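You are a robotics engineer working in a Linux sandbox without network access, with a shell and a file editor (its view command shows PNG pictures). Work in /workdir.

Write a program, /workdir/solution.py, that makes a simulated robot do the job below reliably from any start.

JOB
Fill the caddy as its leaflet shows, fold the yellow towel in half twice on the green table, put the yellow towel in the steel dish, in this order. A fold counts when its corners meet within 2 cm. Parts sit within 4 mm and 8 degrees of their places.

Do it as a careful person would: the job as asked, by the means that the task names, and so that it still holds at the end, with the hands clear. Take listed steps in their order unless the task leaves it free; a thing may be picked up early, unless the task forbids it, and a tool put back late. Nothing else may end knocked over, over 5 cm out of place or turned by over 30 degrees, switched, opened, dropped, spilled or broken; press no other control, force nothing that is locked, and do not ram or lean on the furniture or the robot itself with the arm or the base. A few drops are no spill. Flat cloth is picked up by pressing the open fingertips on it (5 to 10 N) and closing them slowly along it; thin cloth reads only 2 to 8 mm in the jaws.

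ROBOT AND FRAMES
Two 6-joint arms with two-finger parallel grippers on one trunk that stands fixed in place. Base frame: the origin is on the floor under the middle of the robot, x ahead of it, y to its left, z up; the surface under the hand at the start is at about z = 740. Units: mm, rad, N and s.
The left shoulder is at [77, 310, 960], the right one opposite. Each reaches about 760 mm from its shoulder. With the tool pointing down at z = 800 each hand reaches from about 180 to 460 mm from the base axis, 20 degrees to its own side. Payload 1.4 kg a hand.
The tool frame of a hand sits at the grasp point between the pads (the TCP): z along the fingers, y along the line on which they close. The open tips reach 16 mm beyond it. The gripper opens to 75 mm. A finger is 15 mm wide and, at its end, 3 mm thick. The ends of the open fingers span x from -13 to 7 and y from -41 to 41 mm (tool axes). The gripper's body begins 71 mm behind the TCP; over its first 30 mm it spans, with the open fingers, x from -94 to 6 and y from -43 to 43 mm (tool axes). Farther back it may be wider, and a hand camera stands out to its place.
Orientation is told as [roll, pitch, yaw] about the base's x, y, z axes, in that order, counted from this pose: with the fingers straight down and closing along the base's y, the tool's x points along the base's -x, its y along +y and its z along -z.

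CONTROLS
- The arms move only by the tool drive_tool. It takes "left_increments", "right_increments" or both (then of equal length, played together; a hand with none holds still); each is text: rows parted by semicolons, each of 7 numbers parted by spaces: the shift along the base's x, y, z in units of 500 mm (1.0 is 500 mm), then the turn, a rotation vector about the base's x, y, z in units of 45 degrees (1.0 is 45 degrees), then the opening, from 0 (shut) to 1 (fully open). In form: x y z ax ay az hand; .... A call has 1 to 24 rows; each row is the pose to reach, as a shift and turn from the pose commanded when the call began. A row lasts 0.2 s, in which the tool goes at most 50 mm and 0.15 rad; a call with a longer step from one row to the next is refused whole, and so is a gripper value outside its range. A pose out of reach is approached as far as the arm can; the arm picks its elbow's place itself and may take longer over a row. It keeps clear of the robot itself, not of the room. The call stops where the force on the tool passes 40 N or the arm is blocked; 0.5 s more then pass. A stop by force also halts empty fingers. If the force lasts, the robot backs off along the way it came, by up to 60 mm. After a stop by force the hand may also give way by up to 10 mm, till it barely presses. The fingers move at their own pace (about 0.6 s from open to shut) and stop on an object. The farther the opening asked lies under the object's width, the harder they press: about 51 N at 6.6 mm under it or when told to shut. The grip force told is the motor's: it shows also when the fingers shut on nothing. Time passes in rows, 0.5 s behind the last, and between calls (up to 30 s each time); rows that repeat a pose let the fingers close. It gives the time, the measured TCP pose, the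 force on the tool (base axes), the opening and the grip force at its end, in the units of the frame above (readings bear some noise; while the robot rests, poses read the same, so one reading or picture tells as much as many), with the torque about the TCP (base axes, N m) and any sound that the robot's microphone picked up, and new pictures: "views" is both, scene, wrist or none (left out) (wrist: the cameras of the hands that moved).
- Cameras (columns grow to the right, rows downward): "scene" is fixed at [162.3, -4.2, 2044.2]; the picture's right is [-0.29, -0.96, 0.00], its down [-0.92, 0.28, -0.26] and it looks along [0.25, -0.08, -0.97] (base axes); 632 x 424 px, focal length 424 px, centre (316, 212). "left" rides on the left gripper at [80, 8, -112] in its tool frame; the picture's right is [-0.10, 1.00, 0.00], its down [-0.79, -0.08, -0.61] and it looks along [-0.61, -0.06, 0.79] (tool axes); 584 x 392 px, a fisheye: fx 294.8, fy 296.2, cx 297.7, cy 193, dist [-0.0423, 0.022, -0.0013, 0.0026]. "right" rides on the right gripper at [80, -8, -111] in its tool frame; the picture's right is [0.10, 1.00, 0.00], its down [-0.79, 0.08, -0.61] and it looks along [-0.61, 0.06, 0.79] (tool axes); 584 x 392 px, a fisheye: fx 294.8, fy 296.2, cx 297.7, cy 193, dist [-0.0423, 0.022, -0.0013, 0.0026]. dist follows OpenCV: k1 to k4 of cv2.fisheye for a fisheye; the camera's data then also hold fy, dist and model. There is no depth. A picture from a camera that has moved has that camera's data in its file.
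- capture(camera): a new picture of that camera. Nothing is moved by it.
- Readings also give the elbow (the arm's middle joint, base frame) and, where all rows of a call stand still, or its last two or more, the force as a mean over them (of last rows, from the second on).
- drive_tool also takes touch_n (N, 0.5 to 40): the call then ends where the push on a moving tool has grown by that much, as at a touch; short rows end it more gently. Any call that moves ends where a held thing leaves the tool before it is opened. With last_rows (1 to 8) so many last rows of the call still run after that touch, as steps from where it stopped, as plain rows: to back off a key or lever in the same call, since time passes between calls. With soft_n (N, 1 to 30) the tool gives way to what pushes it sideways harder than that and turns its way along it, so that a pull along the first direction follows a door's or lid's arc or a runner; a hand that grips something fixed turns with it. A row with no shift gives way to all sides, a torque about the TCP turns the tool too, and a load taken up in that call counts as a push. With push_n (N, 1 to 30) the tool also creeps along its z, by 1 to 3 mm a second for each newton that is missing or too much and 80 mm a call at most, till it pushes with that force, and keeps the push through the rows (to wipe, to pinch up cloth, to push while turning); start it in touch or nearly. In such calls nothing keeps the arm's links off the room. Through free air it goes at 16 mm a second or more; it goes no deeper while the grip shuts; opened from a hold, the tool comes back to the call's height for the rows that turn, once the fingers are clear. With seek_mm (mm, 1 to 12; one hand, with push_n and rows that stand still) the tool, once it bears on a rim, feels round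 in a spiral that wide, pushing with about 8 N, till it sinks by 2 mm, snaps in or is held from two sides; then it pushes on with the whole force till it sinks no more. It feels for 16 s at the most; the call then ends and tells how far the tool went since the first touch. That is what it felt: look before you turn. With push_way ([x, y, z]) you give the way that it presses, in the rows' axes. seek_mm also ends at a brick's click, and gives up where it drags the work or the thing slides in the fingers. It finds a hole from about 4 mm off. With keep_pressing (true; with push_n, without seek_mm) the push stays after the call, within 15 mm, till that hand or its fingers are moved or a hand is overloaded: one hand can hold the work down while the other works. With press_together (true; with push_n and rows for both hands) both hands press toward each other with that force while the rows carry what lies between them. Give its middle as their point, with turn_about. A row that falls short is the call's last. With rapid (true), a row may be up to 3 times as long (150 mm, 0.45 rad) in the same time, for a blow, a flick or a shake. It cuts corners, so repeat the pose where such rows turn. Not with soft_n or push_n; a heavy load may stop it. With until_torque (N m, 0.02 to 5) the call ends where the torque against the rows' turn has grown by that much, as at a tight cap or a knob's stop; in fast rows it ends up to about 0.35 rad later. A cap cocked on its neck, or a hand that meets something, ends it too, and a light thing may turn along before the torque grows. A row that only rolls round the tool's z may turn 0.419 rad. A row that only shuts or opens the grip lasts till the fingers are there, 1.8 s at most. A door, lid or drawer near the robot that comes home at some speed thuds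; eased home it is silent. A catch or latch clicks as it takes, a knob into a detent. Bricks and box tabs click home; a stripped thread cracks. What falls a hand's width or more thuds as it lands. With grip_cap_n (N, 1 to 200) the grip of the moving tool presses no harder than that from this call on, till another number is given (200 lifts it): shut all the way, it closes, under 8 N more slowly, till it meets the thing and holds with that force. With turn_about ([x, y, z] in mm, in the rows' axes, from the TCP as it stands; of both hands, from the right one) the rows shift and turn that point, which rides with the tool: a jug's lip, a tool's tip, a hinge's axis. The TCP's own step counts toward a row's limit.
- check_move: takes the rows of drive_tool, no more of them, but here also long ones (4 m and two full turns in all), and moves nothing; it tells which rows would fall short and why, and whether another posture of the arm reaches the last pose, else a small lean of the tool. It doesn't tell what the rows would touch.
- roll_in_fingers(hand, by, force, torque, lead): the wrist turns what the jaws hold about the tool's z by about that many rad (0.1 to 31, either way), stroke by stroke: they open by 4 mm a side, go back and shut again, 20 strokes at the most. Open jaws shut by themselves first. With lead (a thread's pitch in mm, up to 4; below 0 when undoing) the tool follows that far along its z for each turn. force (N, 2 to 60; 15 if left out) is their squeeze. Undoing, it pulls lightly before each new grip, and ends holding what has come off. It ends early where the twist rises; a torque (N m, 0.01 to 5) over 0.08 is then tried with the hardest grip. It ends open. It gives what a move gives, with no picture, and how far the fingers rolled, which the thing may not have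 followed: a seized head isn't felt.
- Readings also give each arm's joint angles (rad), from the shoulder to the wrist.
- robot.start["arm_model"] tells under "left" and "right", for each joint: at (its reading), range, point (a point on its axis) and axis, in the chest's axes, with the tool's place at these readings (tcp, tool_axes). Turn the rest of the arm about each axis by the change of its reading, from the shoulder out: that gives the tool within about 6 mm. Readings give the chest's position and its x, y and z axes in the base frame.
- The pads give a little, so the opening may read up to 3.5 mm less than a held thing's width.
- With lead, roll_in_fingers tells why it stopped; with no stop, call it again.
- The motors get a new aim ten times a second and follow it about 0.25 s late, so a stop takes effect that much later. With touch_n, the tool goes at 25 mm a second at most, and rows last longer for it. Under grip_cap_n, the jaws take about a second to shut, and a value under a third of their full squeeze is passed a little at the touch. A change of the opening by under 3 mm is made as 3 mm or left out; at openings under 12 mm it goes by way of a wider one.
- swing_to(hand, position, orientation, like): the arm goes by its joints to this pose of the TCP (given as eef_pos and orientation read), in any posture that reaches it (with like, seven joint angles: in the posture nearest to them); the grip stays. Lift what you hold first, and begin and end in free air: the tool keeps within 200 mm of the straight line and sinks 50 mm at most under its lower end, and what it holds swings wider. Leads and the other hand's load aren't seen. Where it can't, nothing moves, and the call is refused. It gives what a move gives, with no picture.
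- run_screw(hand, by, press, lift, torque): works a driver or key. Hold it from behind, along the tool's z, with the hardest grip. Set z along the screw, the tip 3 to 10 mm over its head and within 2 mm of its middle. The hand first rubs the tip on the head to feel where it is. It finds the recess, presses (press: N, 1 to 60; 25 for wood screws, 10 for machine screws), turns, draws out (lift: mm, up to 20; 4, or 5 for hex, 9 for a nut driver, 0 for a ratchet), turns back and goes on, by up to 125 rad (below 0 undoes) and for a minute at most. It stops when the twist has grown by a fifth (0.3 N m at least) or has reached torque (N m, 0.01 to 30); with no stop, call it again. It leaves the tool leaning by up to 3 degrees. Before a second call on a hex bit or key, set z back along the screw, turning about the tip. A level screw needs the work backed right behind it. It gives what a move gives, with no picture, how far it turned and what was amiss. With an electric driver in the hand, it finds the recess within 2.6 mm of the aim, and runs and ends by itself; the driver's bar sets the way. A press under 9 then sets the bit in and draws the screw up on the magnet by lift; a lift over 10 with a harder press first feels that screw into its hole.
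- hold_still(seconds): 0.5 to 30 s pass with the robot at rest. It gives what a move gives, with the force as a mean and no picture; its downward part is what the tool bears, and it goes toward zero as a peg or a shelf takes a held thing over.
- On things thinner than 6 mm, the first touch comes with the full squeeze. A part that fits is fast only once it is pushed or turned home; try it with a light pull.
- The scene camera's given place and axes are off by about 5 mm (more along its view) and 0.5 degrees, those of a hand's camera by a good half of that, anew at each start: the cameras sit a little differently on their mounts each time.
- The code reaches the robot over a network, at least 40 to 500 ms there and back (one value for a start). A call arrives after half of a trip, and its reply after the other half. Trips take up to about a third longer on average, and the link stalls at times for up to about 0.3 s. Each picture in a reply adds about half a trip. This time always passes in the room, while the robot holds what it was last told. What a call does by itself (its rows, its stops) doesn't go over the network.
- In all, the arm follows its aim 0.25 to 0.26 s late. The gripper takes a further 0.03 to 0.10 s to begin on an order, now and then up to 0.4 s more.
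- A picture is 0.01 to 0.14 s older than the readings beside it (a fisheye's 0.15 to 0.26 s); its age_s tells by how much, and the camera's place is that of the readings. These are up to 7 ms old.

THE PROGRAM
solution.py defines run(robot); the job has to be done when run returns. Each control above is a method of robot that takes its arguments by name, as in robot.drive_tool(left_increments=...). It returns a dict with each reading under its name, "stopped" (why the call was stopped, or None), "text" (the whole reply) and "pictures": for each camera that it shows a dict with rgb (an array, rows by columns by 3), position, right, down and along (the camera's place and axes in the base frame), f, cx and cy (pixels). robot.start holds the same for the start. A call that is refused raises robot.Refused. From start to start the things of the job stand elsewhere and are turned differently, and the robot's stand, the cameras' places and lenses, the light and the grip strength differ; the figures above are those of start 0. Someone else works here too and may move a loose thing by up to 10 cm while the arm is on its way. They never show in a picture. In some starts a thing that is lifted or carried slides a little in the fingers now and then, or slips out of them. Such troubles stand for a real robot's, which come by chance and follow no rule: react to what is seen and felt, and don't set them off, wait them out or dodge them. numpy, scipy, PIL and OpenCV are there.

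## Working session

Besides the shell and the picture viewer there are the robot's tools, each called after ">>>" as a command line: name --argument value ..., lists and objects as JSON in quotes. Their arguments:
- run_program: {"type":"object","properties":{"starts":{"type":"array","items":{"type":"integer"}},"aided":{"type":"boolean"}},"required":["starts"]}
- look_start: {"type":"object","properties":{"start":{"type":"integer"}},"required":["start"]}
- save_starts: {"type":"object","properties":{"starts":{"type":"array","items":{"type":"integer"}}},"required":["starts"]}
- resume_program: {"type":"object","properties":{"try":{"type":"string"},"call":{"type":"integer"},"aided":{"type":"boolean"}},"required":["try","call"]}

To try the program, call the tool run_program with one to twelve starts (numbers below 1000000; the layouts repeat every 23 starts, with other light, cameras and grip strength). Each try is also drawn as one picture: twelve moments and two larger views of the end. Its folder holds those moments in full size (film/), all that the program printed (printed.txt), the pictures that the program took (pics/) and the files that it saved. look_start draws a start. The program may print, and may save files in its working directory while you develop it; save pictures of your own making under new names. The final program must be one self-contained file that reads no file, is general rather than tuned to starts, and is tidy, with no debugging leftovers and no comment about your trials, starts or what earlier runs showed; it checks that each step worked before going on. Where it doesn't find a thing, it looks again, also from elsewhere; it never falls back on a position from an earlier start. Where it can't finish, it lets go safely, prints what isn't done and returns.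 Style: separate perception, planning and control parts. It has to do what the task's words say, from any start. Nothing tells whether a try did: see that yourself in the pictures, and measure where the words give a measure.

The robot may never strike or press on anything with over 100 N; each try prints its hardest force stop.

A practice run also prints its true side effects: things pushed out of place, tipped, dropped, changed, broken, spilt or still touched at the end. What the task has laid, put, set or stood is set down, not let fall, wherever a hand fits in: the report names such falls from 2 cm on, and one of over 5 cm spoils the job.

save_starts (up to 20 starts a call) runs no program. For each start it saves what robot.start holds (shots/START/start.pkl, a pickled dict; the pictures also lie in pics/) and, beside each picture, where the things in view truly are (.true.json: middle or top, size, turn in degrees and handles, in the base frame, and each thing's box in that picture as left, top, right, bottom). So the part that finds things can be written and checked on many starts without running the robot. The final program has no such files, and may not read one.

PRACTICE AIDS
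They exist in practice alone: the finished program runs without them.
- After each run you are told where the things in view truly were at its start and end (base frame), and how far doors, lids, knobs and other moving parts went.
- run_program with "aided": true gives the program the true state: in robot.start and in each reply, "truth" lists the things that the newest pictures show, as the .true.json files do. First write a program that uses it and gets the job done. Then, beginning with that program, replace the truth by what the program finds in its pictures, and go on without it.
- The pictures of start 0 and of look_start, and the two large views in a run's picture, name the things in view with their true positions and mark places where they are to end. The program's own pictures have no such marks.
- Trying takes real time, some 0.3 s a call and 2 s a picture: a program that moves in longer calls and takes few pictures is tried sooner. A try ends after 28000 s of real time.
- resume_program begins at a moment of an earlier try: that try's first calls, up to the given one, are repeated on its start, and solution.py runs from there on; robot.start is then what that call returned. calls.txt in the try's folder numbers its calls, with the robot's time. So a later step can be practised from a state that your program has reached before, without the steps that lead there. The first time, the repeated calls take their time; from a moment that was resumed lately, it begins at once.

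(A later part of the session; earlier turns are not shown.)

>>> run_program --starts '[70,71,72,73,74,75,76,77,78,79,80,81]' --aided true

```text
start 70: the program ran to its end; ended at 1290 s after 722 calls; force stops 0; side effects: none; picture: runs/076_start70/film.png
truly, at the start (base frame, mm): wooden caddy middle [309.0, 180.0, 752.0], turned -78.0 degrees; lather bowl middle [487.0, 249.0, 761.0], turned 110.0 degrees; lather brush middle [465.0, -29.0, 785.0], turned 94.0 degrees; wax stick middle [561.0, 193.0, 768.0], turned 100.0 degrees; aftershave flask middle [567.0, 126.0, 785.0], turned -138.0 degrees; talc shaker middle [569.0, -48.0, 777.0], turned -23.0 degrees; beard oil middle [420.0, 159.0, 772.0], turned 154.0 degrees; soap cake middle [384.0, -2.0, 753.0], turned -22.0 degrees; bowl lid middle [522.0, 345.0, 753.0], turned 145.0 degrees; yellow towel middle [526.0, -230.0, 760.0], its own corners [[513.0, -151.0, 743.0], [453.0, -301.0, 745.0], [591.0, -372.0, 743.0], [607.0, -180.0, 743.0]], 30% lying open; green table top [560.0, -200.0, 740.0], turned -90.0 degrees; steel dish top [395.0, -585.0, 744.0], turned -90.0 degrees; label feeder middle [441.0, 780.0, 777.0], turned -90.0 degrees
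truly, at the end (base frame, mm): wooden caddy middle [307.0, 253.0, 752.0], turned -88.0 degrees; lather bowl middle [293.0, 318.0, 768.0], turned 97.0 degrees; lather brush middle [327.0, 259.0, 792.0], turned 101.0 degrees; wax stick middle [276.0, 257.0, 775.0], turned 74.0 degrees; aftershave flask middle [326.0, 211.0, 792.0], turned -159.0 degrees; talc shaker middle [296.0, 166.0, 784.0], turned -1.0 degrees; beard oil middle [274.0, 212.0, 779.0], turned 128.0 degrees; bowl lid middle [293.0, 318.0, 796.0], turned 116.0 degrees; yellow towel middle [382.0, -75.0, 747.0], its own corners [[283.0, -208.0, 743.0], [279.0, -208.0, 750.0], [295.0, 61.0, 755.0], [296.0, 69.0, 743.0]], 50% lying open; green table top [560.0, -200.0, 740.0], turned -90.0 degrees; steel dish top [395.0, -585.0, 744.0], turned -90.0 degrees; steel dish middle [395.0, -585.0, 755.0], turned -90.0 degrees
round 182 0 
round 198 0 
round 220 0 
round 242 0 
Trying again: the left hand cannot get at the towel.
round 263 0 
round 303 0 
round 342 0 
round 381 0 
round 424 0 
round 485 1 pairs [280,74,743][-2,-9,13] [277,-200,743][5,-6,12]
round 539 2 four 0123[275,-195,743] [4,-6,7] [-6,-3,10] [-7,12,19] max 21
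round 572 2 four 0213[501,-541,747] [-16,0,5] [2,0,6] [-15,23,16] max 29
round 598 1 pairs [455,-193,743][7,-270,1] [476,87,744][-12,23,10]
round 662 0 
CAPPED
722 pairs [296,69,743][-1,-8,12] [283,-208,743][-4,0,7]

start 71: the program ran to its end; ended at 1074 s after 654 calls; force stops 0; side effects: none; picture: runs/076_start71/film.png
truly, at the start (base frame, mm): wooden caddy middle [283.0, 381.0, 752.0], turned -86.0 degrees; lather bowl middle [460.0, 121.0, 761.0], turned 58.0 degrees; lather brush middle [609.0, 392.0, 785.0], turned 142.0 degrees; wax stick middle [381.0, 330.0, 768.0], turned -40.0 degrees; aftershave flask middle [372.0, 179.0, 785.0], turned 4.0 degrees; talc shaker middle [450.0, 227.0, 777.0], turned -47.0 degrees; beard oil middle [610.0, 101.0, 772.0], turned -171.0 degrees; soap cake middle [438.0, 490.0, 753.0], turned 62.0 degrees; bowl lid middle [594.0, 517.0, 753.0], turned -39.0 degrees; yellow towel middle [476.0, -36.0, 758.0], its own corners [[421.0, 38.0, 748.0], [397.0, -118.0, 749.0], [562.0, -187.0, 743.0], [539.0, 10.0, 743.0]], 36% lying open; green table top [560.0, 0.0, 740.0], turned -90.0 degrees; steel dish top [395.0, -385.0, 744.0], turned -90.0 degrees; steel dish middle [395.0, -385.0, 755.0], turned -90.0 degrees
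truly, at the end (base frame, mm): wooden caddy middle [283.0, 381.0, 752.0], turned -86.0 degrees; lather brush middle [302.0, 385.0, 792.0], turned -163.0 degrees; wax stick middle [254.0, 383.0, 775.0], turned -22.0 degrees; aftershave flask middle [303.0, 338.0, 792.0], turned 34.0 degrees; talc shaker middle [273.0, 294.0, 784.0], turned -39.0 degrees; beard oil middle [252.0, 337.0, 779.0], turned -65.0 degrees; bowl lid middle [268.0, 445.0, 796.0], turned 18.0 degrees; yellow towel middle [399.0, -382.0, 757.0], its own corners [[501.0, -323.0, 759.0], [499.0, -327.0, 768.0], [492.0, -328.0, 747.0], [493.0, -330.0, 752.0]], 26% lying open; green table top [560.0, 0.0, 740.0], turned -90.0 degrees; steel dish top [395.0, -385.0, 744.0], turned -90.0 degrees; steel dish middle [395.0, -385.0, 755.0], turned -90.0 degrees
round 168 0 
round 191 0 
round 232 0 
round 258 0 
round 315 1 pairs [310,96,743][-8,-15,3] [298,-181,743][2,-3,7]
round 361 2 four 3210[294,-174,743] [2,-3,5] [3,-4,17] [8,15,28] max 20
round 384 1 pairs [277,109,743][35,-255,37] [306,-163,743][3,-4,5]
round 417 0 
round 459 0 
round 502 0 
round 563 1 pairs [297,61,743][-1,-8,7] [301,-216,743][4,-4,4]
round 613 2 four 2301[297,-209,743] [1,-4,5] [-2,-12,13] [-4,0,21] max 12
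round 647 2 four 2301[492,-328,747] [-1,2,5] [-9,-5,12] [-7,-1,21] max 11
Done.
654 four 2301[492,-328,747] [1,-2,5] [9,5,12] [7,1,21] max 11

start 72: the program ran to its end; ended at 1374 s after 780 calls; force stops 0; side effects: none; picture: runs/076_start72/film.png
truly, at the start (base frame, mm): wooden caddy middle [233.0, 109.0, 752.0], turned -90.0 degrees; lather bowl middle [262.0, 285.0, 761.0], turned -96.0 degrees; lather brush middle [420.0, -13.0, 785.0], turned -178.0 degrees; wax stick middle [363.0, 171.0, 768.0], turned -72.0 degrees; aftershave flask middle [261.0, -168.0, 785.0], turned -63.0 degrees; talc shaker middle [354.0, 11.0, 777.0], turned 35.0 degrees; beard oil middle [338.0, -89.0, 772.0], turned -40.0 degrees; soap cake middle [419.0, 153.0, 753.0], turned -83.0 degrees; bowl lid middle [449.0, 227.0, 753.0], turned -175.0 degrees; yellow towel middle [326.0, -301.0, 760.0], its own corners [[341.0, -243.0, 743.0], [231.0, -354.0, 749.0], [346.0, -468.0, 743.0], [418.0, -269.0, 743.0]], 34% lying open; green table top [460.0, -250.0, 740.0], turned -90.0 degrees; steel dish top [295.0, -635.0, 744.0], turned -90.0 degrees; label feeder middle [341.0, 730.0, 777.0], turned -90.0 degrees; steel dish middle [295.0, -635.0, 755.0], turned -90.0 degrees
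truly, at the end (base frame, mm): wooden caddy middle [274.0, 204.0, 752.0], turned -90.0 degrees; lather bowl middle [261.0, 271.0, 768.0], turned -130.0 degrees; lather brush middle [294.0, 207.0, 792.0], turned -152.0 degrees; wax stick middle [243.0, 209.0, 775.0], turned -90.0 degrees; aftershave flask middle [291.0, 159.0, 792.0], turned -34.0 degrees; talc shaker middle [258.0, 117.0, 784.0], turned 53.0 degrees; beard oil middle [239.0, 163.0, 779.0], turned -22.0 degrees; bowl lid middle [262.0, 271.0, 796.0], turned 168.0 degrees; yellow towel middle [389.0, -121.0, 748.0], its own corners [[472.0, 17.0, 752.0], [436.0, -10.0, 743.0], [499.0, -222.0, 743.0], [487.0, -253.0, 743.0]], 48% lying open; green table top [460.0, -250.0, 740.0], turned -90.0 degrees; steel dish top [295.0, -635.0, 744.0], turned -90.0 degrees; caddy leaflet middle [690.0, 87.0, 873.0], turned -89.0 degrees
truly, parts that move: mailer right inner wall turns from 90 (shut) to 0 (open) degrees: -0 at the start, -0 to -0 on the way, -0 at the end; mailer right wall top turns from 90 (shut) to 0 (open) degrees: -0 at the start, -0 to -0 on the way, -0 at the end
round 197 0 
round 220 0 
round 270 0 
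round 313 0 
round 354 0 
round 395 0 
round 437 0 
round 462 0 
round 484 0 
round 506 0 
round 542 0 
round 569 0 
round 616 0 
round 677 1 pairs [310,12,743][-2,-16,10] [336,-264,743][-20,5,3]
round 723 2 four 3210[335,-260,743] [-19,1,1] [-5,3,12] [-9,14,13] max 19
round 758 2 four 3210[364,-533,747] [-19,1,4] [-3,0,12] [-21,27,17] max 34
CAPPED
780 pairs [436,-10,743][36,27,9] [499,-222,743][-12,-31,0]

start 73: the program ran to its end; ended at 1340 s after 721 calls; force stops 0; side effects: none; picture: runs/076_start73/film.png
truly, at the start (base frame, mm): wooden caddy middle [289.0, 181.0, 752.0], turned -91.0 degrees; lather bowl middle [410.0, 308.0, 761.0], turned -115.0 degrees; lather brush middle [526.0, 107.0, 785.0], turned 22.0 degrees; wax stick middle [445.0, 104.0, 768.0], turned 107.0 degrees; aftershave flask middle [545.0, 190.0, 785.0], turned 84.0 degrees; talc shaker middle [587.0, -22.0, 777.0], turned 131.0 degrees; beard oil middle [567.0, 29.0, 772.0], turned -10.0 degrees; soap cake middle [494.0, 39.0, 753.0], turned -125.0 degrees; bowl lid middle [576.0, 341.0, 753.0], turned 130.0 degrees; yellow towel middle [442.0, -158.0, 757.0], its own corners [[459.0, -97.0, 743.0], [342.0, -203.0, 750.0], [457.0, -333.0, 743.0], [554.0, -105.0, 743.0]], 38% lying open; green table top [560.0, -150.0, 740.0], turned -90.0 degrees; steel dish top [395.0, -535.0, 744.0], turned -90.0 degrees
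truly, at the end (base frame, mm): wooden caddy middle [296.0, 266.0, 752.0], turned -91.0 degrees; lather brush middle [317.0, 270.0, 792.0], turned 3.0 degrees; wax stick middle [266.0, 271.0, 775.0], turned 102.0 degrees; aftershave flask middle [313.0, 223.0, 792.0], turned 61.0 degrees; talc shaker middle [277.0, 179.0, 784.0], turned 164.0 degrees; beard oil middle [261.0, 226.0, 779.0], turned -53.0 degrees; bowl lid middle [286.0, 332.0, 796.0], turned 96.0 degrees; yellow towel middle [408.0, -520.0, 756.0], its own corners [[513.0, -502.0, 764.0], [521.0, -490.0, 761.0], [513.0, -486.0, 752.0], [510.0, -485.0, 747.0]], 25% lying open; green table top [560.0, -150.0, 740.0], turned -90.0 degrees; steel dish top [395.0, -535.0, 744.0], turned -90.0 degrees; steel dish middle [395.0, -535.0, 755.0], turned -90.0 degrees; label feeder middle [441.0, 830.0, 777.0], turned -90.0 degrees
round 168 0 
round 191 0 
round 218 0 
round 253 0 
round 313 1 pairs [332,81,746][-8,-12,3] [317,-194,743][1,-3,10]
round 362 2 four 2301[316,-190,743] [0,-4,8] [-2,-2,16] [0,13,27] max 17
round 396 2 four 2301[516,-481,747] [-1,-2,8] [-1,-5,15] [9,11,26] max 18
round 418 1 pairs [504,-185,743][-5,-25,0] [460,103,745][1,16,4]
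round 453 0 
round 499 0 
round 559 1 pairs [330,83,743][-11,-15,6] [312,-192,745][0,-4,6]
round 609 2 four 3210[310,-189,744] [0,-5,5] [-11,6,17] [1,15,21] max 20
round 632 1 pairs [317,89,743][-2,-5,6] [312,-178,745][0,-5,5]
round 680 2 four 3210[314,-186,744] [0,-5,5] [4,-4,15] [6,13,19] max 19
round 714 2 four 3210[510,-485,747] [-3,1,5] [-11,6,14] [-2,17,17] max 17
Done.
721 four 3210[510,-485,747] [3,-1,5] [11,-5,14] [3,-17,17] max 17

start 74: the program ran to its end; ended at 1400 s after 725 calls; force stops 0; side effects: none; picture: runs/076_start74/film.png
truly, at the start (base frame, mm): wooden caddy middle [375.0, 71.0, 752.0], turned -88.0 degrees; lather bowl middle [329.0, 259.0, 761.0], turned -68.0 degrees; lather brush middle [510.0, 57.0, 785.0], turned -52.0 degrees; wax stick middle [490.0, 246.0, 768.0], turned -128.0 degrees; aftershave flask middle [607.0, 209.0, 785.0], turned 103.0 degrees; talc shaker middle [497.0, 134.0, 777.0], turned -48.0 degrees; beard oil middle [585.0, -126.0, 772.0], turned 150.0 degrees; soap cake middle [636.0, 46.0, 753.0], turned -65.0 degrees; bowl lid middle [548.0, -47.0, 753.0], turned 24.0 degrees; yellow towel middle [443.0, -212.0, 761.0], its own corners [[462.0, -148.0, 743.0], [347.0, -257.0, 752.0], [440.0, -371.0, 743.0], [538.0, -183.0, 743.0]], 33% lying open; green table top [560.0, -200.0, 740.0], turned -90.0 degrees; steel dish top [395.0, -585.0, 744.0], turned -90.0 degrees; label feeder middle [441.0, 780.0, 777.0], turned -90.0 degrees; steel dish middle [395.0, -585.0, 755.0], turned -90.0 degrees
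truly, at the end (base frame, mm): wooden caddy middle [371.0, 252.0, 752.0], turned -90.0 degrees; lather bowl middle [351.0, 360.0, 785.0], turned -82.0 degrees; lather brush middle [510.0, 56.0, 785.0], turned -51.0 degrees; wax stick middle [490.0, 246.0, 768.0], turned -128.0 degrees; aftershave flask middle [607.0, 209.0, 785.0], turned 103.0 degrees; talc shaker middle [497.0, 134.0, 777.0], turned -48.0 degrees; soap cake middle [636.0, 46.0, 753.0], turned -65.0 degrees; bowl lid middle [548.0, -47.0, 753.0], turned 24.0 degrees; yellow towel middle [533.0, -114.0, 748.0], its own corners [[397.0, 70.0, 743.0], [632.0, -23.0, 752.0], [611.0, -276.0, 763.0], [316.0, -196.0, 743.0]], 83% lying open; green table top [560.0, -200.0, 740.0], turned -90.0 degrees; steel dish top [395.0, -585.0, 744.0], turned -90.0 degrees; caddy leaflet middle [778.0, 64.0, 873.0], turned -89.0 degrees; steel dish middle [395.0, -585.0, 755.0], turned -90.0 degrees
truly, parts that move: mailer right inner wall turns from 90 (shut) to 0 (open) degrees: -0 at the start, -0 to -0 on the way, -0 at the end
Trying again: things have been moved near the bowl.
Trying again: the bowl has slipped out of the fingers.
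Trying again: the bowl cannot be found.
Trying again: the bowl cannot be found.
Trying again: the bowl cannot be found.
Trying again: the bowl cannot be found.
Trying again: the bowl cannot be found.
CADDY FAILED the bowl does not get into the caddy
round 278 0 
round 298 0 
round 324 0 
round 384 1 pairs [270,-55,743][7,-9,18] [297,-331,743][3,4,10]
round 421 0 
round 469 0 
round 520 0 
round 580 1 pairs [318,-11,746][7,-12,4] [274,-284,743][-2,1,6]
round 619 0 
round 689 1 pairs [256,-56,743][-2,-6,13] [246,-330,743][-2,1,6]
CAPPED
725 pairs [397,70,743][235,-93,9] [316,-196,743][295,-80,20]

start 75: the program ran to its end; ended at 1461 s after 727 calls; force stops 0; side effects: none; picture: runs/076_start75/film.png
truly, at the start (base frame, mm): wooden caddy middle [261.0, 223.0, 752.0], turned -96.0 degrees; lather bowl middle [310.0, 416.0, 761.0], turned -64.0 degrees; lather brush middle [458.0, 5.0, 785.0], turned -93.0 degrees; wax stick middle [378.0, 68.0, 768.0], turned 120.0 degrees; aftershave flask middle [548.0, 196.0, 785.0], turned -31.0 degrees; talc shaker middle [277.0, 43.0, 777.0], turned -170.0 degrees; beard oil middle [559.0, 314.0, 772.0], turned 56.0 degrees; soap cake middle [418.0, 438.0, 753.0], turned -79.0 degrees; bowl lid middle [457.0, 287.0, 753.0], turned 38.0 degrees; yellow towel middle [405.0, -77.0, 761.0], its own corners [[425.0, -13.0, 743.0], [318.0, -128.0, 748.0], [430.0, -233.0, 743.0], [499.0, -32.0, 763.0]], 30% lying open; green table top [510.0, -100.0, 740.0], turned -90.0 degrees; steel dish top [345.0, -485.0, 744.0], turned -90.0 degrees; caddy leaflet middle [717.0, 263.0, 873.0], turned -87.0 degrees
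truly, at the end (base frame, mm): wooden caddy middle [270.0, 268.0, 752.0], turned -90.0 degrees; lather bowl middle [256.0, 334.0, 768.0], turned -70.0 degrees; lather brush middle [290.0, 272.0, 792.0], turned -98.0 degrees; wax stick middle [239.0, 273.0, 775.0], turned 126.0 degrees; aftershave flask middle [287.0, 224.0, 792.0], turned -55.0 degrees; talc shaker middle [255.0, 181.0, 784.0], turned -155.0 degrees; beard oil middle [236.0, 227.0, 779.0], turned -77.0 degrees; bowl lid middle [257.0, 334.0, 796.0], turned 44.0 degrees; yellow towel middle [502.0, -132.0, 743.0], its own corners [[707.0, -16.0, 758.0], [324.0, 26.0, 743.0], [292.0, -252.0, 743.0], [685.0, -285.0, 750.0]], 99% lying open; green table top [510.0, -100.0, 740.0], turned -90.0 degrees; steel dish top [345.0, -485.0, 744.0], turned -90.0 degrees; caddy leaflet middle [717.0, 263.0, 873.0], turned -87.0 degrees; steel dish middle [345.0, -485.0, 755.0], turned -90.0 degrees
round 177 0 
round 197 0 
round 222 0 
round 274 1 pairs [275,79,743][0,-12,6] [306,-193,743][1,1,6]
round 313 0 
round 337 0 
round 359 0 
round 398 0 
round 455 1 pairs [320,74,743][-8,-13,8] [327,-200,743][-1,-5,13]
round 503 2 four 1032[323,-192,743] [-2,-5,13] [10,-3,21] [8,29,43] max 35
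round 526 1 pairs [301,105,749][24,-277,14] [325,-166,743][-1,-5,11]
Trying again: the right hand does not get hold of the towel's corner.
round 575 1 pairs [289,96,748][34,-266,15] [326,-174,743][-3,14,10]
round 639 0 
round 662 0 
Trying again: the left hand cannot get at the towel.
round 684 0 
CAPPED
727 pairs [324,26,743][383,-42,15] [292,-252,743][393,-33,7]

start 76: the program ran to its end; ended at 1012 s after 576 calls; force stops 0; side effects: none; picture: runs/076_start76/film.png
truly, at the start (base frame, mm): wooden caddy middle [307.0, 35.0, 752.0], turned -90.0 degrees; lather bowl middle [335.0, 274.0, 761.0], turned 43.0 degrees; lather brush middle [429.0, 163.0, 785.0], turned -137.0 degrees; wax stick middle [469.0, 109.0, 768.0], turned -162.0 degrees; aftershave flask middle [575.0, 225.0, 785.0], turned 177.0 degrees; talc shaker middle [398.0, -55.0, 777.0], turned -92.0 degrees; beard oil middle [588.0, 72.0, 772.0], turned -117.0 degrees; soap cake middle [506.0, 36.0, 753.0], turned 30.0 degrees; bowl lid middle [454.0, 244.0, 753.0], turned -97.0 degrees; yellow towel middle [458.0, -186.0, 758.0], its own corners [[428.0, -106.0, 752.0], [362.0, -247.0, 749.0], [490.0, -356.0, 743.0], [533.0, -158.0, 743.0]], 37% lying open; green table top [560.0, -200.0, 740.0], turned -90.0 degrees; steel dish top [395.0, -585.0, 744.0], turned -90.0 degrees; label feeder middle [441.0, 780.0, 777.0], turned -90.0 degrees; steel dish middle [395.0, -585.0, 755.0], turned -90.0 degrees
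truly, at the end (base frame, mm): wooden caddy middle [313.0, 250.0, 752.0], turned -90.0 degrees; lather bowl middle [300.0, 316.0, 768.0], turned 8.0 degrees; lather brush middle [333.0, 253.0, 792.0], turned -176.0 degrees; wax stick middle [283.0, 254.0, 775.0], turned 172.0 degrees; aftershave flask middle [330.0, 207.0, 792.0], turned 135.0 degrees; talc shaker middle [297.0, 164.0, 784.0], turned -80.0 degrees; beard oil middle [278.0, 210.0, 779.0], turned -164.0 degrees; bowl lid middle [300.0, 316.0, 796.0], turned -130.0 degrees; yellow towel middle [399.0, -563.0, 757.0], its own corners [[507.0, -511.0, 760.0], [497.0, -521.0, 769.0], [498.0, -512.0, 747.0], [497.0, -511.0, 753.0]], 27% lying open; green table top [560.0, -200.0, 740.0], turned -90.0 degrees; steel dish top [395.0, -585.0, 744.0], turned -90.0 degrees; steel dish middle [395.0, -585.0, 755.0], turned -90.0 degrees; label feeder middle [441.0, 780.0, 777.0], turned -90.0 degrees
round 176 0 
round 196 0 
round 222 0 
round 276 1 pairs [307,91,743][-5,-16,7] [311,-185,743][2,3,12]
round 323 2 four 3210[311,-183,743] [1,2,7] [-11,11,16] [-9,23,19] max 25
round 346 1 pairs [292,91,743][2,-64,6] [317,-156,743][1,2,10]
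round 422 0 
round 489 1 pairs [287,82,743][-2,-10,7] [277,-194,743][1,-3,10]
round 535 2 four 2301[274,-190,743] [1,-2,6] [-7,-2,12] [2,9,23] max 14
round 569 2 four 2301[498,-512,747] [1,-1,6] [-9,-1,13] [1,9,22] max 14
Done.
576 four 2301[498,-512,747] [-1,1,6] [9,1,13] [-1,-9,22] max 14

start 77: the program ran to its end; ended at 1232 s after 728 calls; force stops 0; side effects: none; picture: runs/076_start77/film.png
truly, at the start (base frame, mm): wooden caddy middle [250.0, 231.0, 752.0], turned -95.0 degrees; lather bowl middle [384.0, 204.0, 761.0], turned -94.0 degrees; lather brush middle [252.0, 383.0, 785.0], turned -72.0 degrees; wax stick middle [560.0, 437.0, 768.0], turned -12.0 degrees; aftershave flask middle [431.0, 91.0, 785.0], turned -108.0 degrees; talc shaker middle [447.0, 218.0, 777.0], turned -97.0 degrees; beard oil middle [537.0, 152.0, 772.0], turned -37.0 degrees; soap cake middle [513.0, 29.0, 753.0], turned 155.0 degrees; bowl lid middle [487.0, 307.0, 753.0], turned 87.0 degrees; yellow towel middle [402.0, -67.0, 758.0], its own corners [[403.0, 20.0, 743.0], [307.0, -121.0, 749.0], [417.0, -231.0, 743.0], [489.0, -41.0, 743.0]], 35% lying open; green table top [510.0, -100.0, 740.0], turned -90.0 degrees; steel dish top [345.0, -485.0, 744.0], turned -90.0 degrees; label feeder middle [391.0, 880.0, 777.0], turned -90.0 degrees
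truly, at the end (base frame, mm): wooden caddy middle [280.0, 270.0, 752.0], turned -90.0 degrees; lather brush middle [300.0, 275.0, 792.0], turned -135.0 degrees; aftershave flask middle [298.0, 227.0, 792.0], turned -114.0 degrees; talc shaker middle [264.0, 184.0, 784.0], turned -118.0 degrees; bowl lid middle [269.0, 336.0, 796.0], turned 91.0 degrees; yellow towel middle [405.0, -67.0, 747.0], its own corners [[311.0, -200.0, 747.0], [303.0, -193.0, 759.0], [311.0, 64.0, 754.0], [318.0, 75.0, 752.0]], 50% lying open; green table top [510.0, -100.0, 740.0], turned -90.0 degrees; steel dish top [345.0, -485.0, 744.0], turned -90.0 degrees; steel dish middle [345.0, -485.0, 755.0], turned -90.0 degrees; caddy leaflet middle [725.0, 228.0, 873.0], turned -95.0 degrees
round 191 0 
round 211 0 
round 234 0 
round 286 1 pairs [309,107,743][0,-10,18] [305,-167,743][8,0,6]
round 328 0 
round 403 0 
round 443 0 
round 500 1 pairs [326,75,743][-31,-15,18] [330,-196,743][-33,-6,19]
round 535 0 
round 572 0 
round 593 0 
round 615 0 
round 640 0 
round 672 0 
CAPPED
728 pairs [318,75,752][-7,-11,2] [311,-200,747][-8,7,12]

start 78: the program ran to its end; ended at 1516 s after 730 calls; force stops 0; side effects: none; picture: runs/076_start78/film.png
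truly, at the start (base frame, mm): wooden caddy middle [217.0, 151.0, 752.0], turned -96.0 degrees; lather bowl middle [450.0, -49.0, 761.0], turned 9.0 degrees; lather brush middle [389.0, 75.0, 785.0], turned -28.0 degrees; wax stick middle [453.0, 60.0, 768.0], turned 98.0 degrees; aftershave flask middle [278.0, 356.0, 785.0], turned -90.0 degrees; talc shaker middle [501.0, 203.0, 777.0], turned 173.0 degrees; beard oil middle [448.0, 197.0, 772.0], turned 50.0 degrees; soap cake middle [293.0, -63.0, 753.0], turned -83.0 degrees; bowl lid middle [352.0, 230.0, 753.0], turned 23.0 degrees; yellow towel middle [411.0, -200.0, 761.0], its own corners [[361.0, -127.0, 756.0], [331.0, -274.0, 747.0], [491.0, -346.0, 743.0], [477.0, -138.0, 743.0]], 34% lying open; green table top [460.0, -150.0, 740.0], turned -90.0 degrees; steel dish top [295.0, -535.0, 744.0], turned -90.0 degrees; label feeder middle [341.0, 830.0, 777.0], turned -90.0 degrees; steel dish middle [295.0, -535.0, 755.0], turned -90.0 degrees
truly, at the end (base frame, mm): wooden caddy middle [238.0, 180.0, 752.0], turned -97.0 degrees; lather brush middle [257.0, 181.0, 792.0], turned -54.0 degrees; wax stick middle [208.0, 188.0, 775.0], turned -178.0 degrees; aftershave flask middle [250.0, 135.0, 792.0], turned -145.0 degrees; talc shaker middle [211.0, 96.0, 784.0], turned -122.0 degrees; beard oil middle [199.0, 144.0, 779.0], turned 46.0 degrees; bowl lid middle [235.0, 246.0, 796.0], turned -10.0 degrees; yellow towel middle [476.0, -60.0, 751.0], its own corners [[452.0, 101.0, 743.0], [513.0, -77.0, 748.0], [597.0, -219.0, 744.0], [583.0, 94.0, 743.0]], 52% lying open; green table top [460.0, -150.0, 740.0], turned -90.0 degrees; steel dish top [295.0, -535.0, 744.0], turned -90.0 degrees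; caddy leaflet middle [688.0, 168.0, 873.0], turned -93.0 degrees; steel dish middle [295.0, -535.0, 755.0], turned -90.0 degrees
Trying again: the bowl does not go into its seat.
round 206 0 
round 224 0 
round 250 0 
round 292 0 
round 336 0 
round 376 0 
round 422 0 
round 462 0 
round 497 0 
round 535 0 
round 552 0 
round 575 0 
round 598 0 
round 637 0 
round 654 0 
round 687 0 
CAPPED
730 pairs [452,101,743][61,-178,5] [583,94,743][14,-313,1]

start 79: the program ran to its end; ended at 1390 s after 718 calls; force stops 0; side effects: none; picture: runs/076_start79/film.png
truly, at the start (base frame, mm): wooden caddy middle [291.0, 224.0, 752.0], turned -85.0 degrees; lather bowl middle [460.0, 87.0, 761.0], turned -161.0 degrees; lather brush middle [404.0, 346.0, 785.0], turned -88.0 degrees; wax stick middle [606.0, 84.0, 768.0], turned -162.0 degrees; aftershave flask middle [470.0, 257.0, 785.0], turned -74.0 degrees; talc shaker middle [584.0, -2.0, 777.0], turned 36.0 degrees; beard oil middle [478.0, 198.0, 772.0], turned -159.0 degrees; soap cake middle [550.0, 84.0, 753.0], turned -155.0 degrees; bowl lid middle [506.0, 389.0, 753.0], turned -138.0 degrees; yellow towel middle [428.0, -141.0, 760.0], its own corners [[433.0, -73.0, 743.0], [346.0, -205.0, 747.0], [480.0, -294.0, 743.0], [517.0, -92.0, 743.0]], 31% lying open; green table top [560.0, -100.0, 740.0], turned -90.0 degrees; steel dish top [395.0, -485.0, 744.0], turned -90.0 degrees; steel dish middle [395.0, -485.0, 755.0], turned -90.0 degrees; caddy leaflet middle [758.0, 214.0, 873.0], turned -88.0 degrees
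truly, at the end (base frame, mm): wooden caddy middle [295.0, 267.0, 752.0], turned -90.0 degrees; lather bowl middle [283.0, 334.0, 768.0], turned -141.0 degrees; lather brush middle [316.0, 270.0, 792.0], turned -162.0 degrees; wax stick middle [265.0, 270.0, 775.0], turned -133.0 degrees; aftershave flask middle [312.0, 224.0, 792.0], turned -113.0 degrees; talc shaker middle [279.0, 179.0, 784.0], turned 65.0 degrees; beard oil middle [260.0, 227.0, 779.0], turned -167.0 degrees; bowl lid middle [283.0, 333.0, 796.0], turned -157.0 degrees; yellow towel middle [431.0, -69.0, 747.0], its own corners [[338.0, 72.0, 743.0], [328.0, 57.0, 744.0], [334.0, -202.0, 756.0], [337.0, -204.0, 746.0]], 51% lying open; green table top [560.0, -100.0, 740.0], turned -90.0 degrees; steel dish top [395.0, -485.0, 744.0], turned -90.0 degrees; steel dish middle [395.0, -485.0, 755.0], turned -90.0 degrees
Trying again: the fingers have not got round the wax.
round 178 0 
round 197 0 
round 220 0 
round 271 1 pairs [309,70,743][-7,-13,1] [339,-206,743][-1,5,12]
round 315 2 four 3210[336,-200,743] [-3,3,5] [-7,5,20] [3,16,21] max 16
round 350 2 four 3210[478,-383,747] [-6,4,4] [-14,7,18] [7,30,20] max 31
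round 371 1 pairs [526,-164,744][1,22,0] [480,100,749][18,19,6]
round 406 0 
round 466 1 pairs [321,67,743][7,-26,5] [338,-208,743][0,-2,11]
round 511 2 four 3210[336,-206,743] [1,-4,5] [-7,-4,19] [1,3,24] max 11
round 546 2 four 3210[487,-411,747] [-3,-1,5] [-14,-7,16] [-6,19,19] max 28
round 568 1 pairs [466,95,746][-14,31,11] [453,81,743][4,261,33]
round 602 0 
Trying again: the hem's other corner does not lie free.
round 633 0 
round 664 0 
CAPPED
718 pairs [338,72,743][-10,-15,1] [337,-204,746][-3,2,10]

start 80: the program ran to its end; ended at 1154 s after 703 calls; force stops 0; side effects: none; picture: runs/076_start80/film.png
truly, at the start (base frame, mm): wooden caddy middle [340.0, 323.0, 752.0], turned -97.0 degrees; lather bowl middle [457.0, 407.0, 761.0], turned 7.0 degrees; lather brush middle [449.0, 319.0, 785.0], turned 0.0 degrees; wax stick middle [498.0, 234.0, 768.0], turned 125.0 degrees; aftershave flask middle [625.0, 305.0, 785.0], turned 54.0 degrees; talc shaker middle [532.0, 137.0, 777.0], turned 87.0 degrees; beard oil middle [576.0, 223.0, 772.0], turned 136.0 degrees; soap cake middle [472.0, 154.0, 753.0], turned 10.0 degrees; bowl lid middle [601.0, 403.0, 753.0], turned 152.0 degrees; yellow towel middle [465.0, -84.0, 759.0], its own corners [[482.0, 4.0, 743.0], [363.0, -118.0, 749.0], [456.0, -246.0, 743.0], [555.0, -73.0, 743.0]], 33% lying open; green table top [610.0, -50.0, 740.0], turned -90.0 degrees; steel dish top [445.0, -435.0, 744.0], turned -90.0 degrees
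truly, at the end (base frame, mm): wooden caddy middle [340.0, 323.0, 752.0], turned -97.0 degrees; lather bowl middle [335.0, 390.0, 768.0], turned 10.0 degrees; lather brush middle [359.0, 325.0, 792.0], turned 47.0 degrees; wax stick middle [310.0, 331.0, 775.0], turned 142.0 degrees; aftershave flask middle [352.0, 277.0, 792.0], turned 49.0 degrees; talc shaker middle [312.0, 239.0, 784.0], turned 92.0 degrees; beard oil middle [300.0, 287.0, 779.0], turned -174.0 degrees; bowl lid middle [335.0, 390.0, 796.0], turned 159.0 degrees; yellow towel middle [649.0, -28.0, 747.0], its own corners [[698.0, -149.0, 769.0], [733.0, 155.0, 747.0], [500.0, 136.0, 744.0], [532.0, -131.0, 749.0]], 73% lying open; green table top [610.0, -50.0, 740.0], turned -90.0 degrees; steel dish top [445.0, -435.0, 744.0], turned -90.0 degrees; caddy leaflet middle [839.0, 280.0, 873.0], turned -87.0 degrees; steel dish middle [445.0, -435.0, 755.0], turned -90.0 degrees
Trying again: the flask does not go into its seat.
round 192 0 
round 212 0 
round 238 0 
Trying again: the hem's other corner does not lie free.
round 265 0 
Trying again: the left hand has no free way.
round 283 0 
round 321 0 
round 371 0 
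round 399 0 
round 436 0 
round 494 1 pairs [332,73,743][-35,-13,22] [313,-200,743][-21,-5,24]
round 538 0 
round 598 1 pairs [312,73,743][-5,-11,10] [330,-203,744][4,-1,8]
round 648 2 four 2301[323,-192,744] [5,-4,5] [0,3,13] [9,14,20] max 19
round 670 1 pairs [319,114,743][-22,-266,13] [312,-155,744][5,-4,5]
CAPPED
703 pairs [500,136,744][32,-267,5] [733,155,747][-35,-304,22]

start 81: the program ran to its end; ended at 1259 s after 735 calls; force stops 0; side effects: none; picture: runs/076_start81/film.png
truly, at the start (base frame, mm): wooden caddy middle [295.0, 86.0, 752.0], turned -86.0 degrees; lather bowl middle [332.0, 258.0, 761.0], turned -32.0 degrees; lather brush middle [448.0, 267.0, 785.0], turned 114.0 degrees; wax stick middle [386.0, -142.0, 768.0], turned -139.0 degrees; aftershave flask middle [465.0, -139.0, 785.0], turned -73.0 degrees; talc shaker middle [403.0, 114.0, 777.0], turned -60.0 degrees; beard oil middle [553.0, 252.0, 772.0], turned -27.0 degrees; soap cake middle [475.0, -6.0, 753.0], turned 91.0 degrees; bowl lid middle [482.0, 78.0, 753.0], turned 173.0 degrees; yellow towel middle [452.0, -309.0, 758.0], its own corners [[456.0, -243.0, 743.0], [369.0, -373.0, 747.0], [488.0, -469.0, 743.0], [540.0, -273.0, 743.0]], 33% lying open; green table top [560.0, -250.0, 740.0], turned -90.0 degrees; steel dish top [395.0, -635.0, 744.0], turned -90.0 degrees; label feeder middle [441.0, 730.0, 777.0], turned -90.0 degrees
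truly, at the end (base frame, mm): wooden caddy middle [305.0, 212.0, 752.0], turned -92.0 degrees; lather brush middle [325.0, 216.0, 792.0], turned 59.0 degrees; wax stick middle [275.0, 216.0, 775.0], turned -109.0 degrees; aftershave flask middle [322.0, 167.0, 792.0], turned -48.0 degrees; talc shaker middle [287.0, 125.0, 784.0], turned -90.0 degrees; beard oil middle [269.0, 173.0, 779.0], turned -94.0 degrees; bowl lid middle [295.0, 278.0, 796.0], turned 162.0 degrees; yellow towel middle [387.0, -94.0, 746.0], its own corners [[294.0, 37.0, 754.0], [293.0, 47.0, 743.0], [288.0, -228.0, 743.0], [288.0, -227.0, 756.0]], 51% lying open; green table top [560.0, -250.0, 740.0], turned -90.0 degrees; steel dish middle [395.0, -635.0, 755.0], turned -90.0 degrees
truly, parts that move: mailer right inner wall turns from 90 (shut) to 0 (open) degrees: -0 at the start, -0 to -0 on the way, -0 at the end; mailer right wall top turns from 90 (shut) to 0 (open) degrees: -0 at the start, -0 to -0 on the way, -0 at the end
round 175 0 
round 198 0 
round 224 0 
round 269 0 
round 328 1 pairs [306,53,743][-2,-10,9] [296,-223,743][-1,-3,10]
round 375 2 four 2301[294,-219,743] [-2,-3,6] [-1,-11,11] [-3,0,21] max 11
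round 408 2 four 2301[527,-601,747] [-2,1,6] [-4,-5,12] [1,8,21] max 14
round 431 1 pairs [459,20,743][-5,236,13] [468,27,746][5,1,12]
round 466 0 
round 496 0 
round 518 0 
round 556 0 
round 599 0 
round 625 0 
round 663 0 
CAPPED
735 pairs [293,47,743][1,-10,11] [288,-228,743][0,1,13]
```

```bash
cd /workdir; for s in 70 71 72 73; do echo "=== $s"; grep -E "MOVE|gap|widths|rect|==|TROUBLE|lower" runs/076_start$s/dbg.txt | cut -c1-170; done
```

```text
=== 70
20 == bowl left 7 21.7
38 == soap left 7 61.3
55 == lid left 7 91.5
78 == wax left 14 131.9
95 == oil left 7 159.8
111 == talc right 32 186.1
128 == flask left 23 219.2
155 == brush left 23 271.7
189 MOVE haul right [536, -246] [369, -77]
204 MOVE drag right behind 1/-1.9 [399, -229] [603, -249] None
226 MOVE drag right ahead 1/-1.2 [591, -333] [456, 66] None
248 MOVE tug right behind 2/-2.2 [425, -186] [549, -223] [345.1 -79.8 743. ]
260 TROUBLE the left hand cannot get at the towel
274 MOVE pair ('3/-1.9', [603, -5]) ('2/-1.8', [577, -246])
292 widths [(2.9, False), (2.9, False)]
313 MOVE pair ('3/-1.5', [595, 73]) ('2/-1.3', [696, -232])
331 widths [(2.4, False), (6.0, False)]
352 MOVE pair ('3/-1.3', [617, 39]) ('2/-1.0', [687, -208])
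370 widths [(2.9, False), (2.9, False)]
391 MOVE tug right behind -/-1.8 [385, 56] [249, -241] [339.1 -14.3 743. ]
413 widths [(2.4, True), (5.8, True)]
437 MOVE tug left ahead 2/-1.9 [258, -32] [281, -35] [ 316.7 -284.8  743. ]
461 widths [(2.4, True), (2.9, True)]
472 lower left (array([279.5,  70.9, 742.9]), 0.4, array([ 7. , -7.1, -0. ]))
473 lower right (array([ 275.1, -200.5,  743.2]), 0.4, array([7. , 7.2, 0. ]))
476 lower left (array([279.8,  71.1, 743. ]), 0.6, array([ 7.2, -6.9, -0. ]))
477 lower right (array([ 276.5, -200.8,  743. ]), 0.6, array([ 6.8,  7.3, -0. ]))
495 rect pairs [280,74,743][-2,-9,13] [277,-200,743][5,-6,12] 1 (array([372.7, -63.1, 743. ]), -0.0, array([199.1, 279.8]), 3)
498 gap left [2.  8.8] [-32. -86. 270.]
501 gap right [8. 2.] [-22.  -7. 269.]
539 == four 0123[275,-195,743] [4,-6,7] [-6,-3,10] [-7,12,19] max 21
543 rect four 0123[275,-195,743] [4,-6,7] [-6,-3,10] [-7,12,19] max 21 2 (array([ 363.9, -127.8,  743. ]), -0.05, array([208.7, 150.7]), 6)
546 gap right [ 0.  17.2] [-23.  -8. 268.]
578 rect four 0213[501,-541,747] [-16,0,5] [2,0,6] [-15,23,16] max 29 2 (array([ 395.1, -584.5,  750. ]), 2.86, array([211.1, 148.3]), 8)
581 gap right [ 0. 25.] [-51. -74. 230.]
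581 MOVE back
604 rect pairs [455,-193,743][7,-270,1] [476,87,744][-12,23,10] 1 (array([414.2, -37.7, 743. ]), 2.74, array([184. , 219.8]), 27)
604 MOVE unfold
675 MOVE tug left ahead 2/-1.6 [239, -66] [263, -67] [ 321.2 -313.6  743. ]
698 widths [(2.6, True), (2.6, True)]
709 lower left (array([294.8,  69.1, 742.9]), 0.4, array([ 6.5, -7.6, -0. ]))
710 lower right (array([ 282.3, -206.1,  743.2]), 0.3, array([ 7.1,  7. , -0. ]))
713 lower left (array([296.8,  69. , 742.9]), 0.5, array([ 6.8, -7.3,  0. ]))
714 lower right (array([ 283.5, -205.2,  743. ]), 0.4, array([ 7. ,  7.1, -0. ]))
=== 71
20 == bowl left 7 20.5
37 == soap left 7 60.8
54 == lid left 32 92.2
70 == wax left 7 116.1
86 == oil left 32 142.0
120 == talc left 7 201.8
136 == flask left 7 227.9
152 == brush left 32 253.3
175 MOVE drag right behind 2/-1.2 [555, -196] [696, -217] None
203 MOVE pair ('-/1.4', [616, 37]) ('2/-1.3', [728, -220])
221 widths [(3.1, False), (4.6, False)]
243 MOVE drag right behind 1/-1.7 [418, -241] [471, 110] None
270 MOVE tug right behind 2/-1.6 [440, -131] [520, -219] [396.9 -10.3 743. ]
291 widths [(4.3, True), (3.1, True)]
302 lower left (array([312.5,  91.4, 743.2]), 0.4, array([ 6.4, -7.7,  0. ]))
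303 lower right (array([ 292.1, -181.3,  743.2]), 0.4, array([7.7, 6.4, 0. ]))
306 lower left (array([312.8,  91.4, 743.1]), 0.5, array([ 6.9, -7.2,  0. ]))
307 lower right (array([ 292.8, -181.3,  743. ]), 0.7, array([ 7.3,  6.9, -0. ]))
322 rect pairs [310,96,743][-8,-15,3] [298,-181,743][2,-3,7] 1 (array([399.5, -53.2, 743. ]), -0.05, array([200.2, 281.2]), 6)
325 gap left [ 0.8 10.2] [  6. -85. 232.]
328 gap right [3.  1.2] [-23.  -8. 270.]
361 == four 3210[294,-174,743] [2,-3,5] [3,-4,17] [8,15,28] max 20
365 rect four 3210[294,-174,743] [2,-3,5] [3,-4,17] [8,15,28] max 20 2 (array([ 388.2, -107.5,  743. ]), -0.03, array([201. , 150.7]), 4)
368 gap right [ 5.  20.5] [-23.  -8. 272.]
368 MOVE back
390 rect pairs [277,109,743][35,-255,37] [306,-163,743][3,-4,5] 1 (array([381.3, -27.8, 743. ]), 0.03, array([201.4, 258.1]), 38)
390 MOVE unfold
431 MOVE pair ('3/-1.7', [514, 60]) ('2/2.7', [478, -205])
448 widths [(3.6, False), (4.6, False)]
469 MOVE tug left ahead 0/-1.4 [468, 55] [533, 123] [422.2 -96.7 743. ]
491 widths [(3.0, True), (7.0, False)]
516 MOVE tug right behind 3/-2.2 [469, 21] [285, -248] [381.2 -23.1 743. ]
539 widths [(2.9, True), (3.9, True)]
550 lower left (array([297.2,  56.5, 743.1]), 0.5, array([ 7.1, -7.1,  0. ]))
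551 lower right (array([ 300.3, -221. ,  743.2]), 0.3, array([ 6.6,  7.5, -0. ]))
554 lower left (array([297.2,  56.4, 743. ]), 0.6, array([ 7.1, -7.1,  0. ]))
555 lower right (array([ 301.7, -221. ,  743. ]), 0.4, array([ 6.8,  7.4, -0. ]))
570 rect pairs [297,61,743][-1,-8,7] [301,-216,743][4,-4,4] 1 (array([393.7, -79.8, 743. ]), 0.01, array([199.5, 285. ]), 4)
573 gap left [0.5 8. ] [-38. -79. 270.]
576 gap right [5.8 1.5] [-25.   0. 268.]
613 == four 2301[297,-209,743] [1,-4,5] [-2,-12,13] [-4,0,21] max 12
617 rect four 2301[297,-209,743] [1,-4,5] [-2,-12,13] [-4,0,21] max 12 2 (array([ 384.6, -143.2,  743. ]), 0.05, array([204.7, 151.1]), 5)
620 gap right [ 0.5 14. ] [-26.   0. 271.]
650 rect four 2301[492,-328,747] [-1,2,5] [-9,-5,12] [-7,-1,21] max 11 2 (array([ 394.8, -380.3,  750. ]), 3.05, array([214.3, 145.4]), 6)
653 gap right [6.5 6. ] [-98.  -9. 270.]
=== 72
51 == bowl left 7 71.8
67 == soap left 7 97.9
84 == lid left 7 126.0
100 == wax left 7 150.4
116 == oil right 7 176.0
134 == talc right 7 211.5
150 == flask right 7 237.5
166 == brush right 7 265.1
204 MOVE drag right behind 2/-1.6 [347, -473] [554, -461] None
226 MOVE pair ('-/2.2', [265, -287]) ('1/-1.4', [302, -495])
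259 widths [(4.4, False), (2.7, False)]
284 MOVE pair ('3/0.3', [459, -55]) ('2/-2.0', [498, -308])
302 widths [(4.1, False), (2.7, False)]
326 MOVE pair ('3/-1.5', [401, -30]) ('2/-0.2', [659, -259])
343 widths [(2.7, False), (3.5, False)]
367 MOVE pair ('0/-2.1', [429, 28]) ('1/-1.3', [435, -356])
384 widths [(4.0, False), (3.1, False)]
408 MOVE pair ('3/-0.8', [461, 74]) ('-/-0.9', [662, -231])
426 widths [(3.5, False), (3.3, False)]
451 MOVE haul right [513, -130] [368, -128]
469 MOVE drag right behind 1/-1.2 [535, -193] [469, -243] None
490 MOVE drag right behind -/-0.3 [505, -37] [469, -272] None
512 MOVE pair ('-/-0.5', [328, -240]) ('3/-1.7', [557, -302])
531 widths [(3.8, False), (2.9, False)]
552 MOVE drag right behind -/-0.9 [418, -340] [416, 58] None
582 MOVE tug right behind 3/-1.6 [387, -146] [495, -250] [327.7 -70.9 743. ]
605 widths [(3.4, False), (3.3, True)]
630 MOVE tug left ahead 1/-2.0 [276, -29] [373, -48] [ 318.8 -291.7  743. ]
653 widths [(3.1, True), (3.5, True)]
664 lower left (array([309.6,   9.5, 742.8]), 0.7, array([ 7.7, -6.4,  0. ]))
665 lower right (array([ 345.8, -262.7,  743. ]), 0.8, array([ 5.8,  8.1, -0. ]))
668 lower left (array([310.1,   9.6, 742.9]), 0.7, array([ 6.7, -7.4, -0. ]))
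669 lower right (array([ 346.3, -264.1,  742.9]), 1.1, array([ 6.9,  7.3, -0. ]))
684 rect pairs [310,12,743][-2,-16,10] [336,-264,743][-20,5,3] 1 (array([ 417.1, -120.4,  743. ]), 0.08, array([197., 279.]), 7)
687 gap left [ 3. 20.] [-39. -75. 268.]
690 gap right [2.  1.8] [-27.   7. 269.]
723 == four 3210[335,-260,743] [-19,1,1] [-5,3,12] [-9,14,13] max 19
727 rect four 3210[335,-260,743] [-19,1,1] [-5,3,12] [-9,14,13] max 19 2 (array([ 420.3, -184.6,  743. ]), 0.05, array([206.2, 144.3]), 6)
730 gap right [ 5.8 17.2] [-29.   6. 270.]
761 rect four 3210[364,-533,747] [-19,1,4] [-3,0,12] [-21,27,17] max 34 2 (array([ 302.7, -612.5,  750. ]), -3.09, array([206.6, 148.2]), 11)
764 gap right [ 0.2 25.5] [-80.  36. 270.]
764 MOVE back
=== 73
20 == bowl left 0 24.1
38 == soap left 7 66.0
56 == lid left 14 99.8
72 == wax left 7 127.8
88 == oil left 23 156.5
105 == talc right 32 188.2
123 == flask left 14 225.3
141 == brush left 14 262.8
175 MOVE drag right behind 2/-1.8 [449, -331] [644, -369] None
200 MOVE drag right behind 1/-1.6 [400, -361] [413, 56] None
225 MOVE pair ('1/-0.2', [396, 65]) ('-/0.8', [402, -214])
242 widths [(7.0, False), (2.9, False)]
267 MOVE tug right behind 3/-2.3 [372, -210] [390, -193] [334.8  48.7 743. ]
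290 widths [(2.9, True), (2.4, True)]
301 lower left (array([316.3,  82.9, 743.2]), 0.4, array([ 6.6, -7.5,  0. ]))
302 lower right (array([ 306.7, -188.6,  743.1]), 0.3, array([ 7.7,  6.4, -0. ]))
305 lower left (array([316.5,  83.2, 743. ]), 0.5, array([ 7. , -7.2, -0. ]))
306 lower right (array([ 308.2, -188.9,  743. ]), 0.4, array([ 7.5,  6.7, -0. ]))
320 rect pairs [332,81,746][-8,-12,3] [317,-194,743][1,-3,10] 1 (array([413.3, -56.7, 743. ]), -0.03, array([201.1, 279.2]), 6)
323 gap left [ 2.5 12.2] [ 43. -77. 232.]
326 gap right [2.2 1.8] [-25.  -4. 270.]
362 == four 2301[316,-190,743] [0,-4,8] [-2,-2,16] [0,13,27] max 17
366 rect four 2301[316,-190,743] [0,-4,8] [-2,-2,16] [0,13,27] max 17 2 (array([ 407.1, -119.7,  743. ]), -0.03, array([200.6, 144. ]), 6)
369 gap right [ 0. 16.] [-25.  -5. 273.]
399 rect four 2301[516,-481,747] [-1,-2,8] [-1,-5,15] [9,11,26] max 18 2 (array([ 406.4, -520.8,  750. ]), 2.87, array([202. , 141.7]), 6)
402 gap right [ 6.2 22. ] [-43. -75. 234.]
402 MOVE back
424 rect pairs [504,-185,743][-5,-25,0] [460,103,745][1,16,4] 1 (array([390.6, -53.2, 743. ]), -3.08, array([199. , 265.7]), 32)
424 MOVE unfold
466 MOVE tug left ahead 0/-1.4 [252, 22] [353, 17] [ 345.6 -234.6  743. ]
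488 widths [(2.6, True), (3.7, False)]
512 MOVE tug left ahead 1/-1.5 [272, 10] [295, 8] [ 343.4 -240.5  743. ]
535 widths [(2.9, True), (2.6, True)]
546 lower left (array([312.2,  82.5, 743.2]), 0.4, array([ 6.8, -7.4,  0. ]))
547 lower right (array([ 302.7, -188.5,  743.1]), 0.4, array([ 7.5,  6.6, -0. ]))
550 lower left (array([312.9,  82.6, 743. ]), 0.5, array([ 7. , -7.1,  0. ]))
551 lower right (array([ 303.7, -188.6,  743. ]), 0.5, array([ 7.2,  6.9, -0. ]))
566 rect pairs [330,83,743][-11,-15,6] [312,-192,745][0,-4,6] 1 (array([406.8, -54.7, 743. ]), -0.02, array([201.8, 279.5]), 4)
569 gap left [ 0.8 11. ] [ 51. -88. 272.]
572 gap right [2.8 1.8] [-23.  -5. 268.]
609 == four 3210[310,-189,744] [0,-5,5] [-11,6,17] [1,15,21] max 20
613 rect four 3210[310,-189,744] [0,-5,5] [-11,6,17] [1,15,21] max 20 2 (array([ 400., -119.,  743.]), -0.03, array([202.5, 146.3]), 4)
616 gap right [ 8.  21.5] [-22.  -4. 271.]
616 MOVE back
638 rect pairs [317,89,743][-2,-5,6] [312,-178,745][0,-5,5] 1 (array([394.6, -41.1, 743. ]), 0.05, array([199.3, 272.7]), 8)
641 gap left [0.8 6.2] [  6. -82. 232.]
644 gap right [2.5 1.5] [-21.  -7. 270.]
680 == four 3210[314,-186,744] [0,-5,5] [4,-4,15] [6,13,19] max 19
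684 rect four 3210[314,-186,744] [0,-5,5] [4,-4,15] [6,13,19] max 19 2 (array([ 396.4, -104.6,  743. ]), 0.11, array([200., 148.]), 3)
687 gap right [ 3.2 18.5] [-25.  -2. 272.]
717 rect four 3210[510,-485,747] [-3,1,5] [-11,6,14] [-2,17,17] max 17 2 (array([ 405.1, -521.2,  750. ]), 2.84, array([210.4, 141.8]), 7)
720 gap right [ 5.  18.8] [-43. -75. 233.]
```

```bash
cd /workdir && sed -n 296,342p src/i_towel.py
```

```text
    def hem_hands(self, line, span, *stop):
        return self.planner.hem_hands(self.pinches(), line, span, *stop)

    def carry_hem(self, line, span, way, step=25.0, rest=1):
        """Carry the held side through these places (ahead, height), counted from a line on the table."""
        self.carry([self.hem_hands(line, span, *stop) for stop in way], step, rest)

    def carry(self, stops, step, rest=1):
        if None in stops:
            raise Trouble("the hands cannot carry the towel there")
        if not self.rig.follow({side: [stop[side] for stop in stops] for side in SIDES}, step=step, rest=rest):
            raise Trouble("the hands were stopped with the towel")
        self.check_holds()

    def lift(self, site):
        """Lift the held hem off the table where it lies, and bring it over the site."""
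        line = line_between({side: at_height(self.rig.hand(side).p, CLOTH_Z) for side in SIDES})[0]
        self.drags, self.left_at = 0, None
        for share in (0.3, 0.6, 1.0) if self.rig.hand("right").p[2] < TABLE_Z + 150.0 else ():
            stop = (0.0, 0.6 * share * TOWEL_LENGTH)
            if share == 1.0 or self.hem_hands(line.toward(site, share), TOWEL_WIDTH, *stop):
                self.carry_hem(line.toward(site, share), TOWEL_WIDTH, [stop], 30.0, 0)

    def hang(self, site, shake):
        self.carry_hem(site, TOWEL_WIDTH, [HANG], 35.0, 6)
        if shake:
            beats = [site.R @ beat for beat in [(30.0, 0.0, 0.0), (-20.0, 0.0, -55.0)] * 4 + [(0.0, 0.0, 0.0)] * 6]
            self.rig.drive({side: [self.rig.arms[side].aim.shifted(beat) for beat in beats] for side in SIDES}, rapid=True)
        self.log('hang')

    def lay_out(self):
        """Lay the hanging towel out away from the robot, which leaves its other hem free."""
        site, way = self.planner.flat_site(self.pinches()) or (None, None)
        if site is None:
            raise Trouble("there is no room to lay the towel out")
        self.lift(site)
        self.hang(site, True)
        self.carry_hem(site, TOWEL_WIDTH, way)
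        self.holds = {}
        self.rig.grip({side: 50.0 for side in SIDES}, 4)
        self.lift_off({side: self.rig.hand(side) for side in SIDES})
        self.scene.things["towel"].middle = site.to_world((TOWEL_LENGTH / 2, 0.0, 0.0))

    def lower_corners(self, line, reach):
        """The square corners near this line's ends, each as its own hand sees it."""
        found = {}
```

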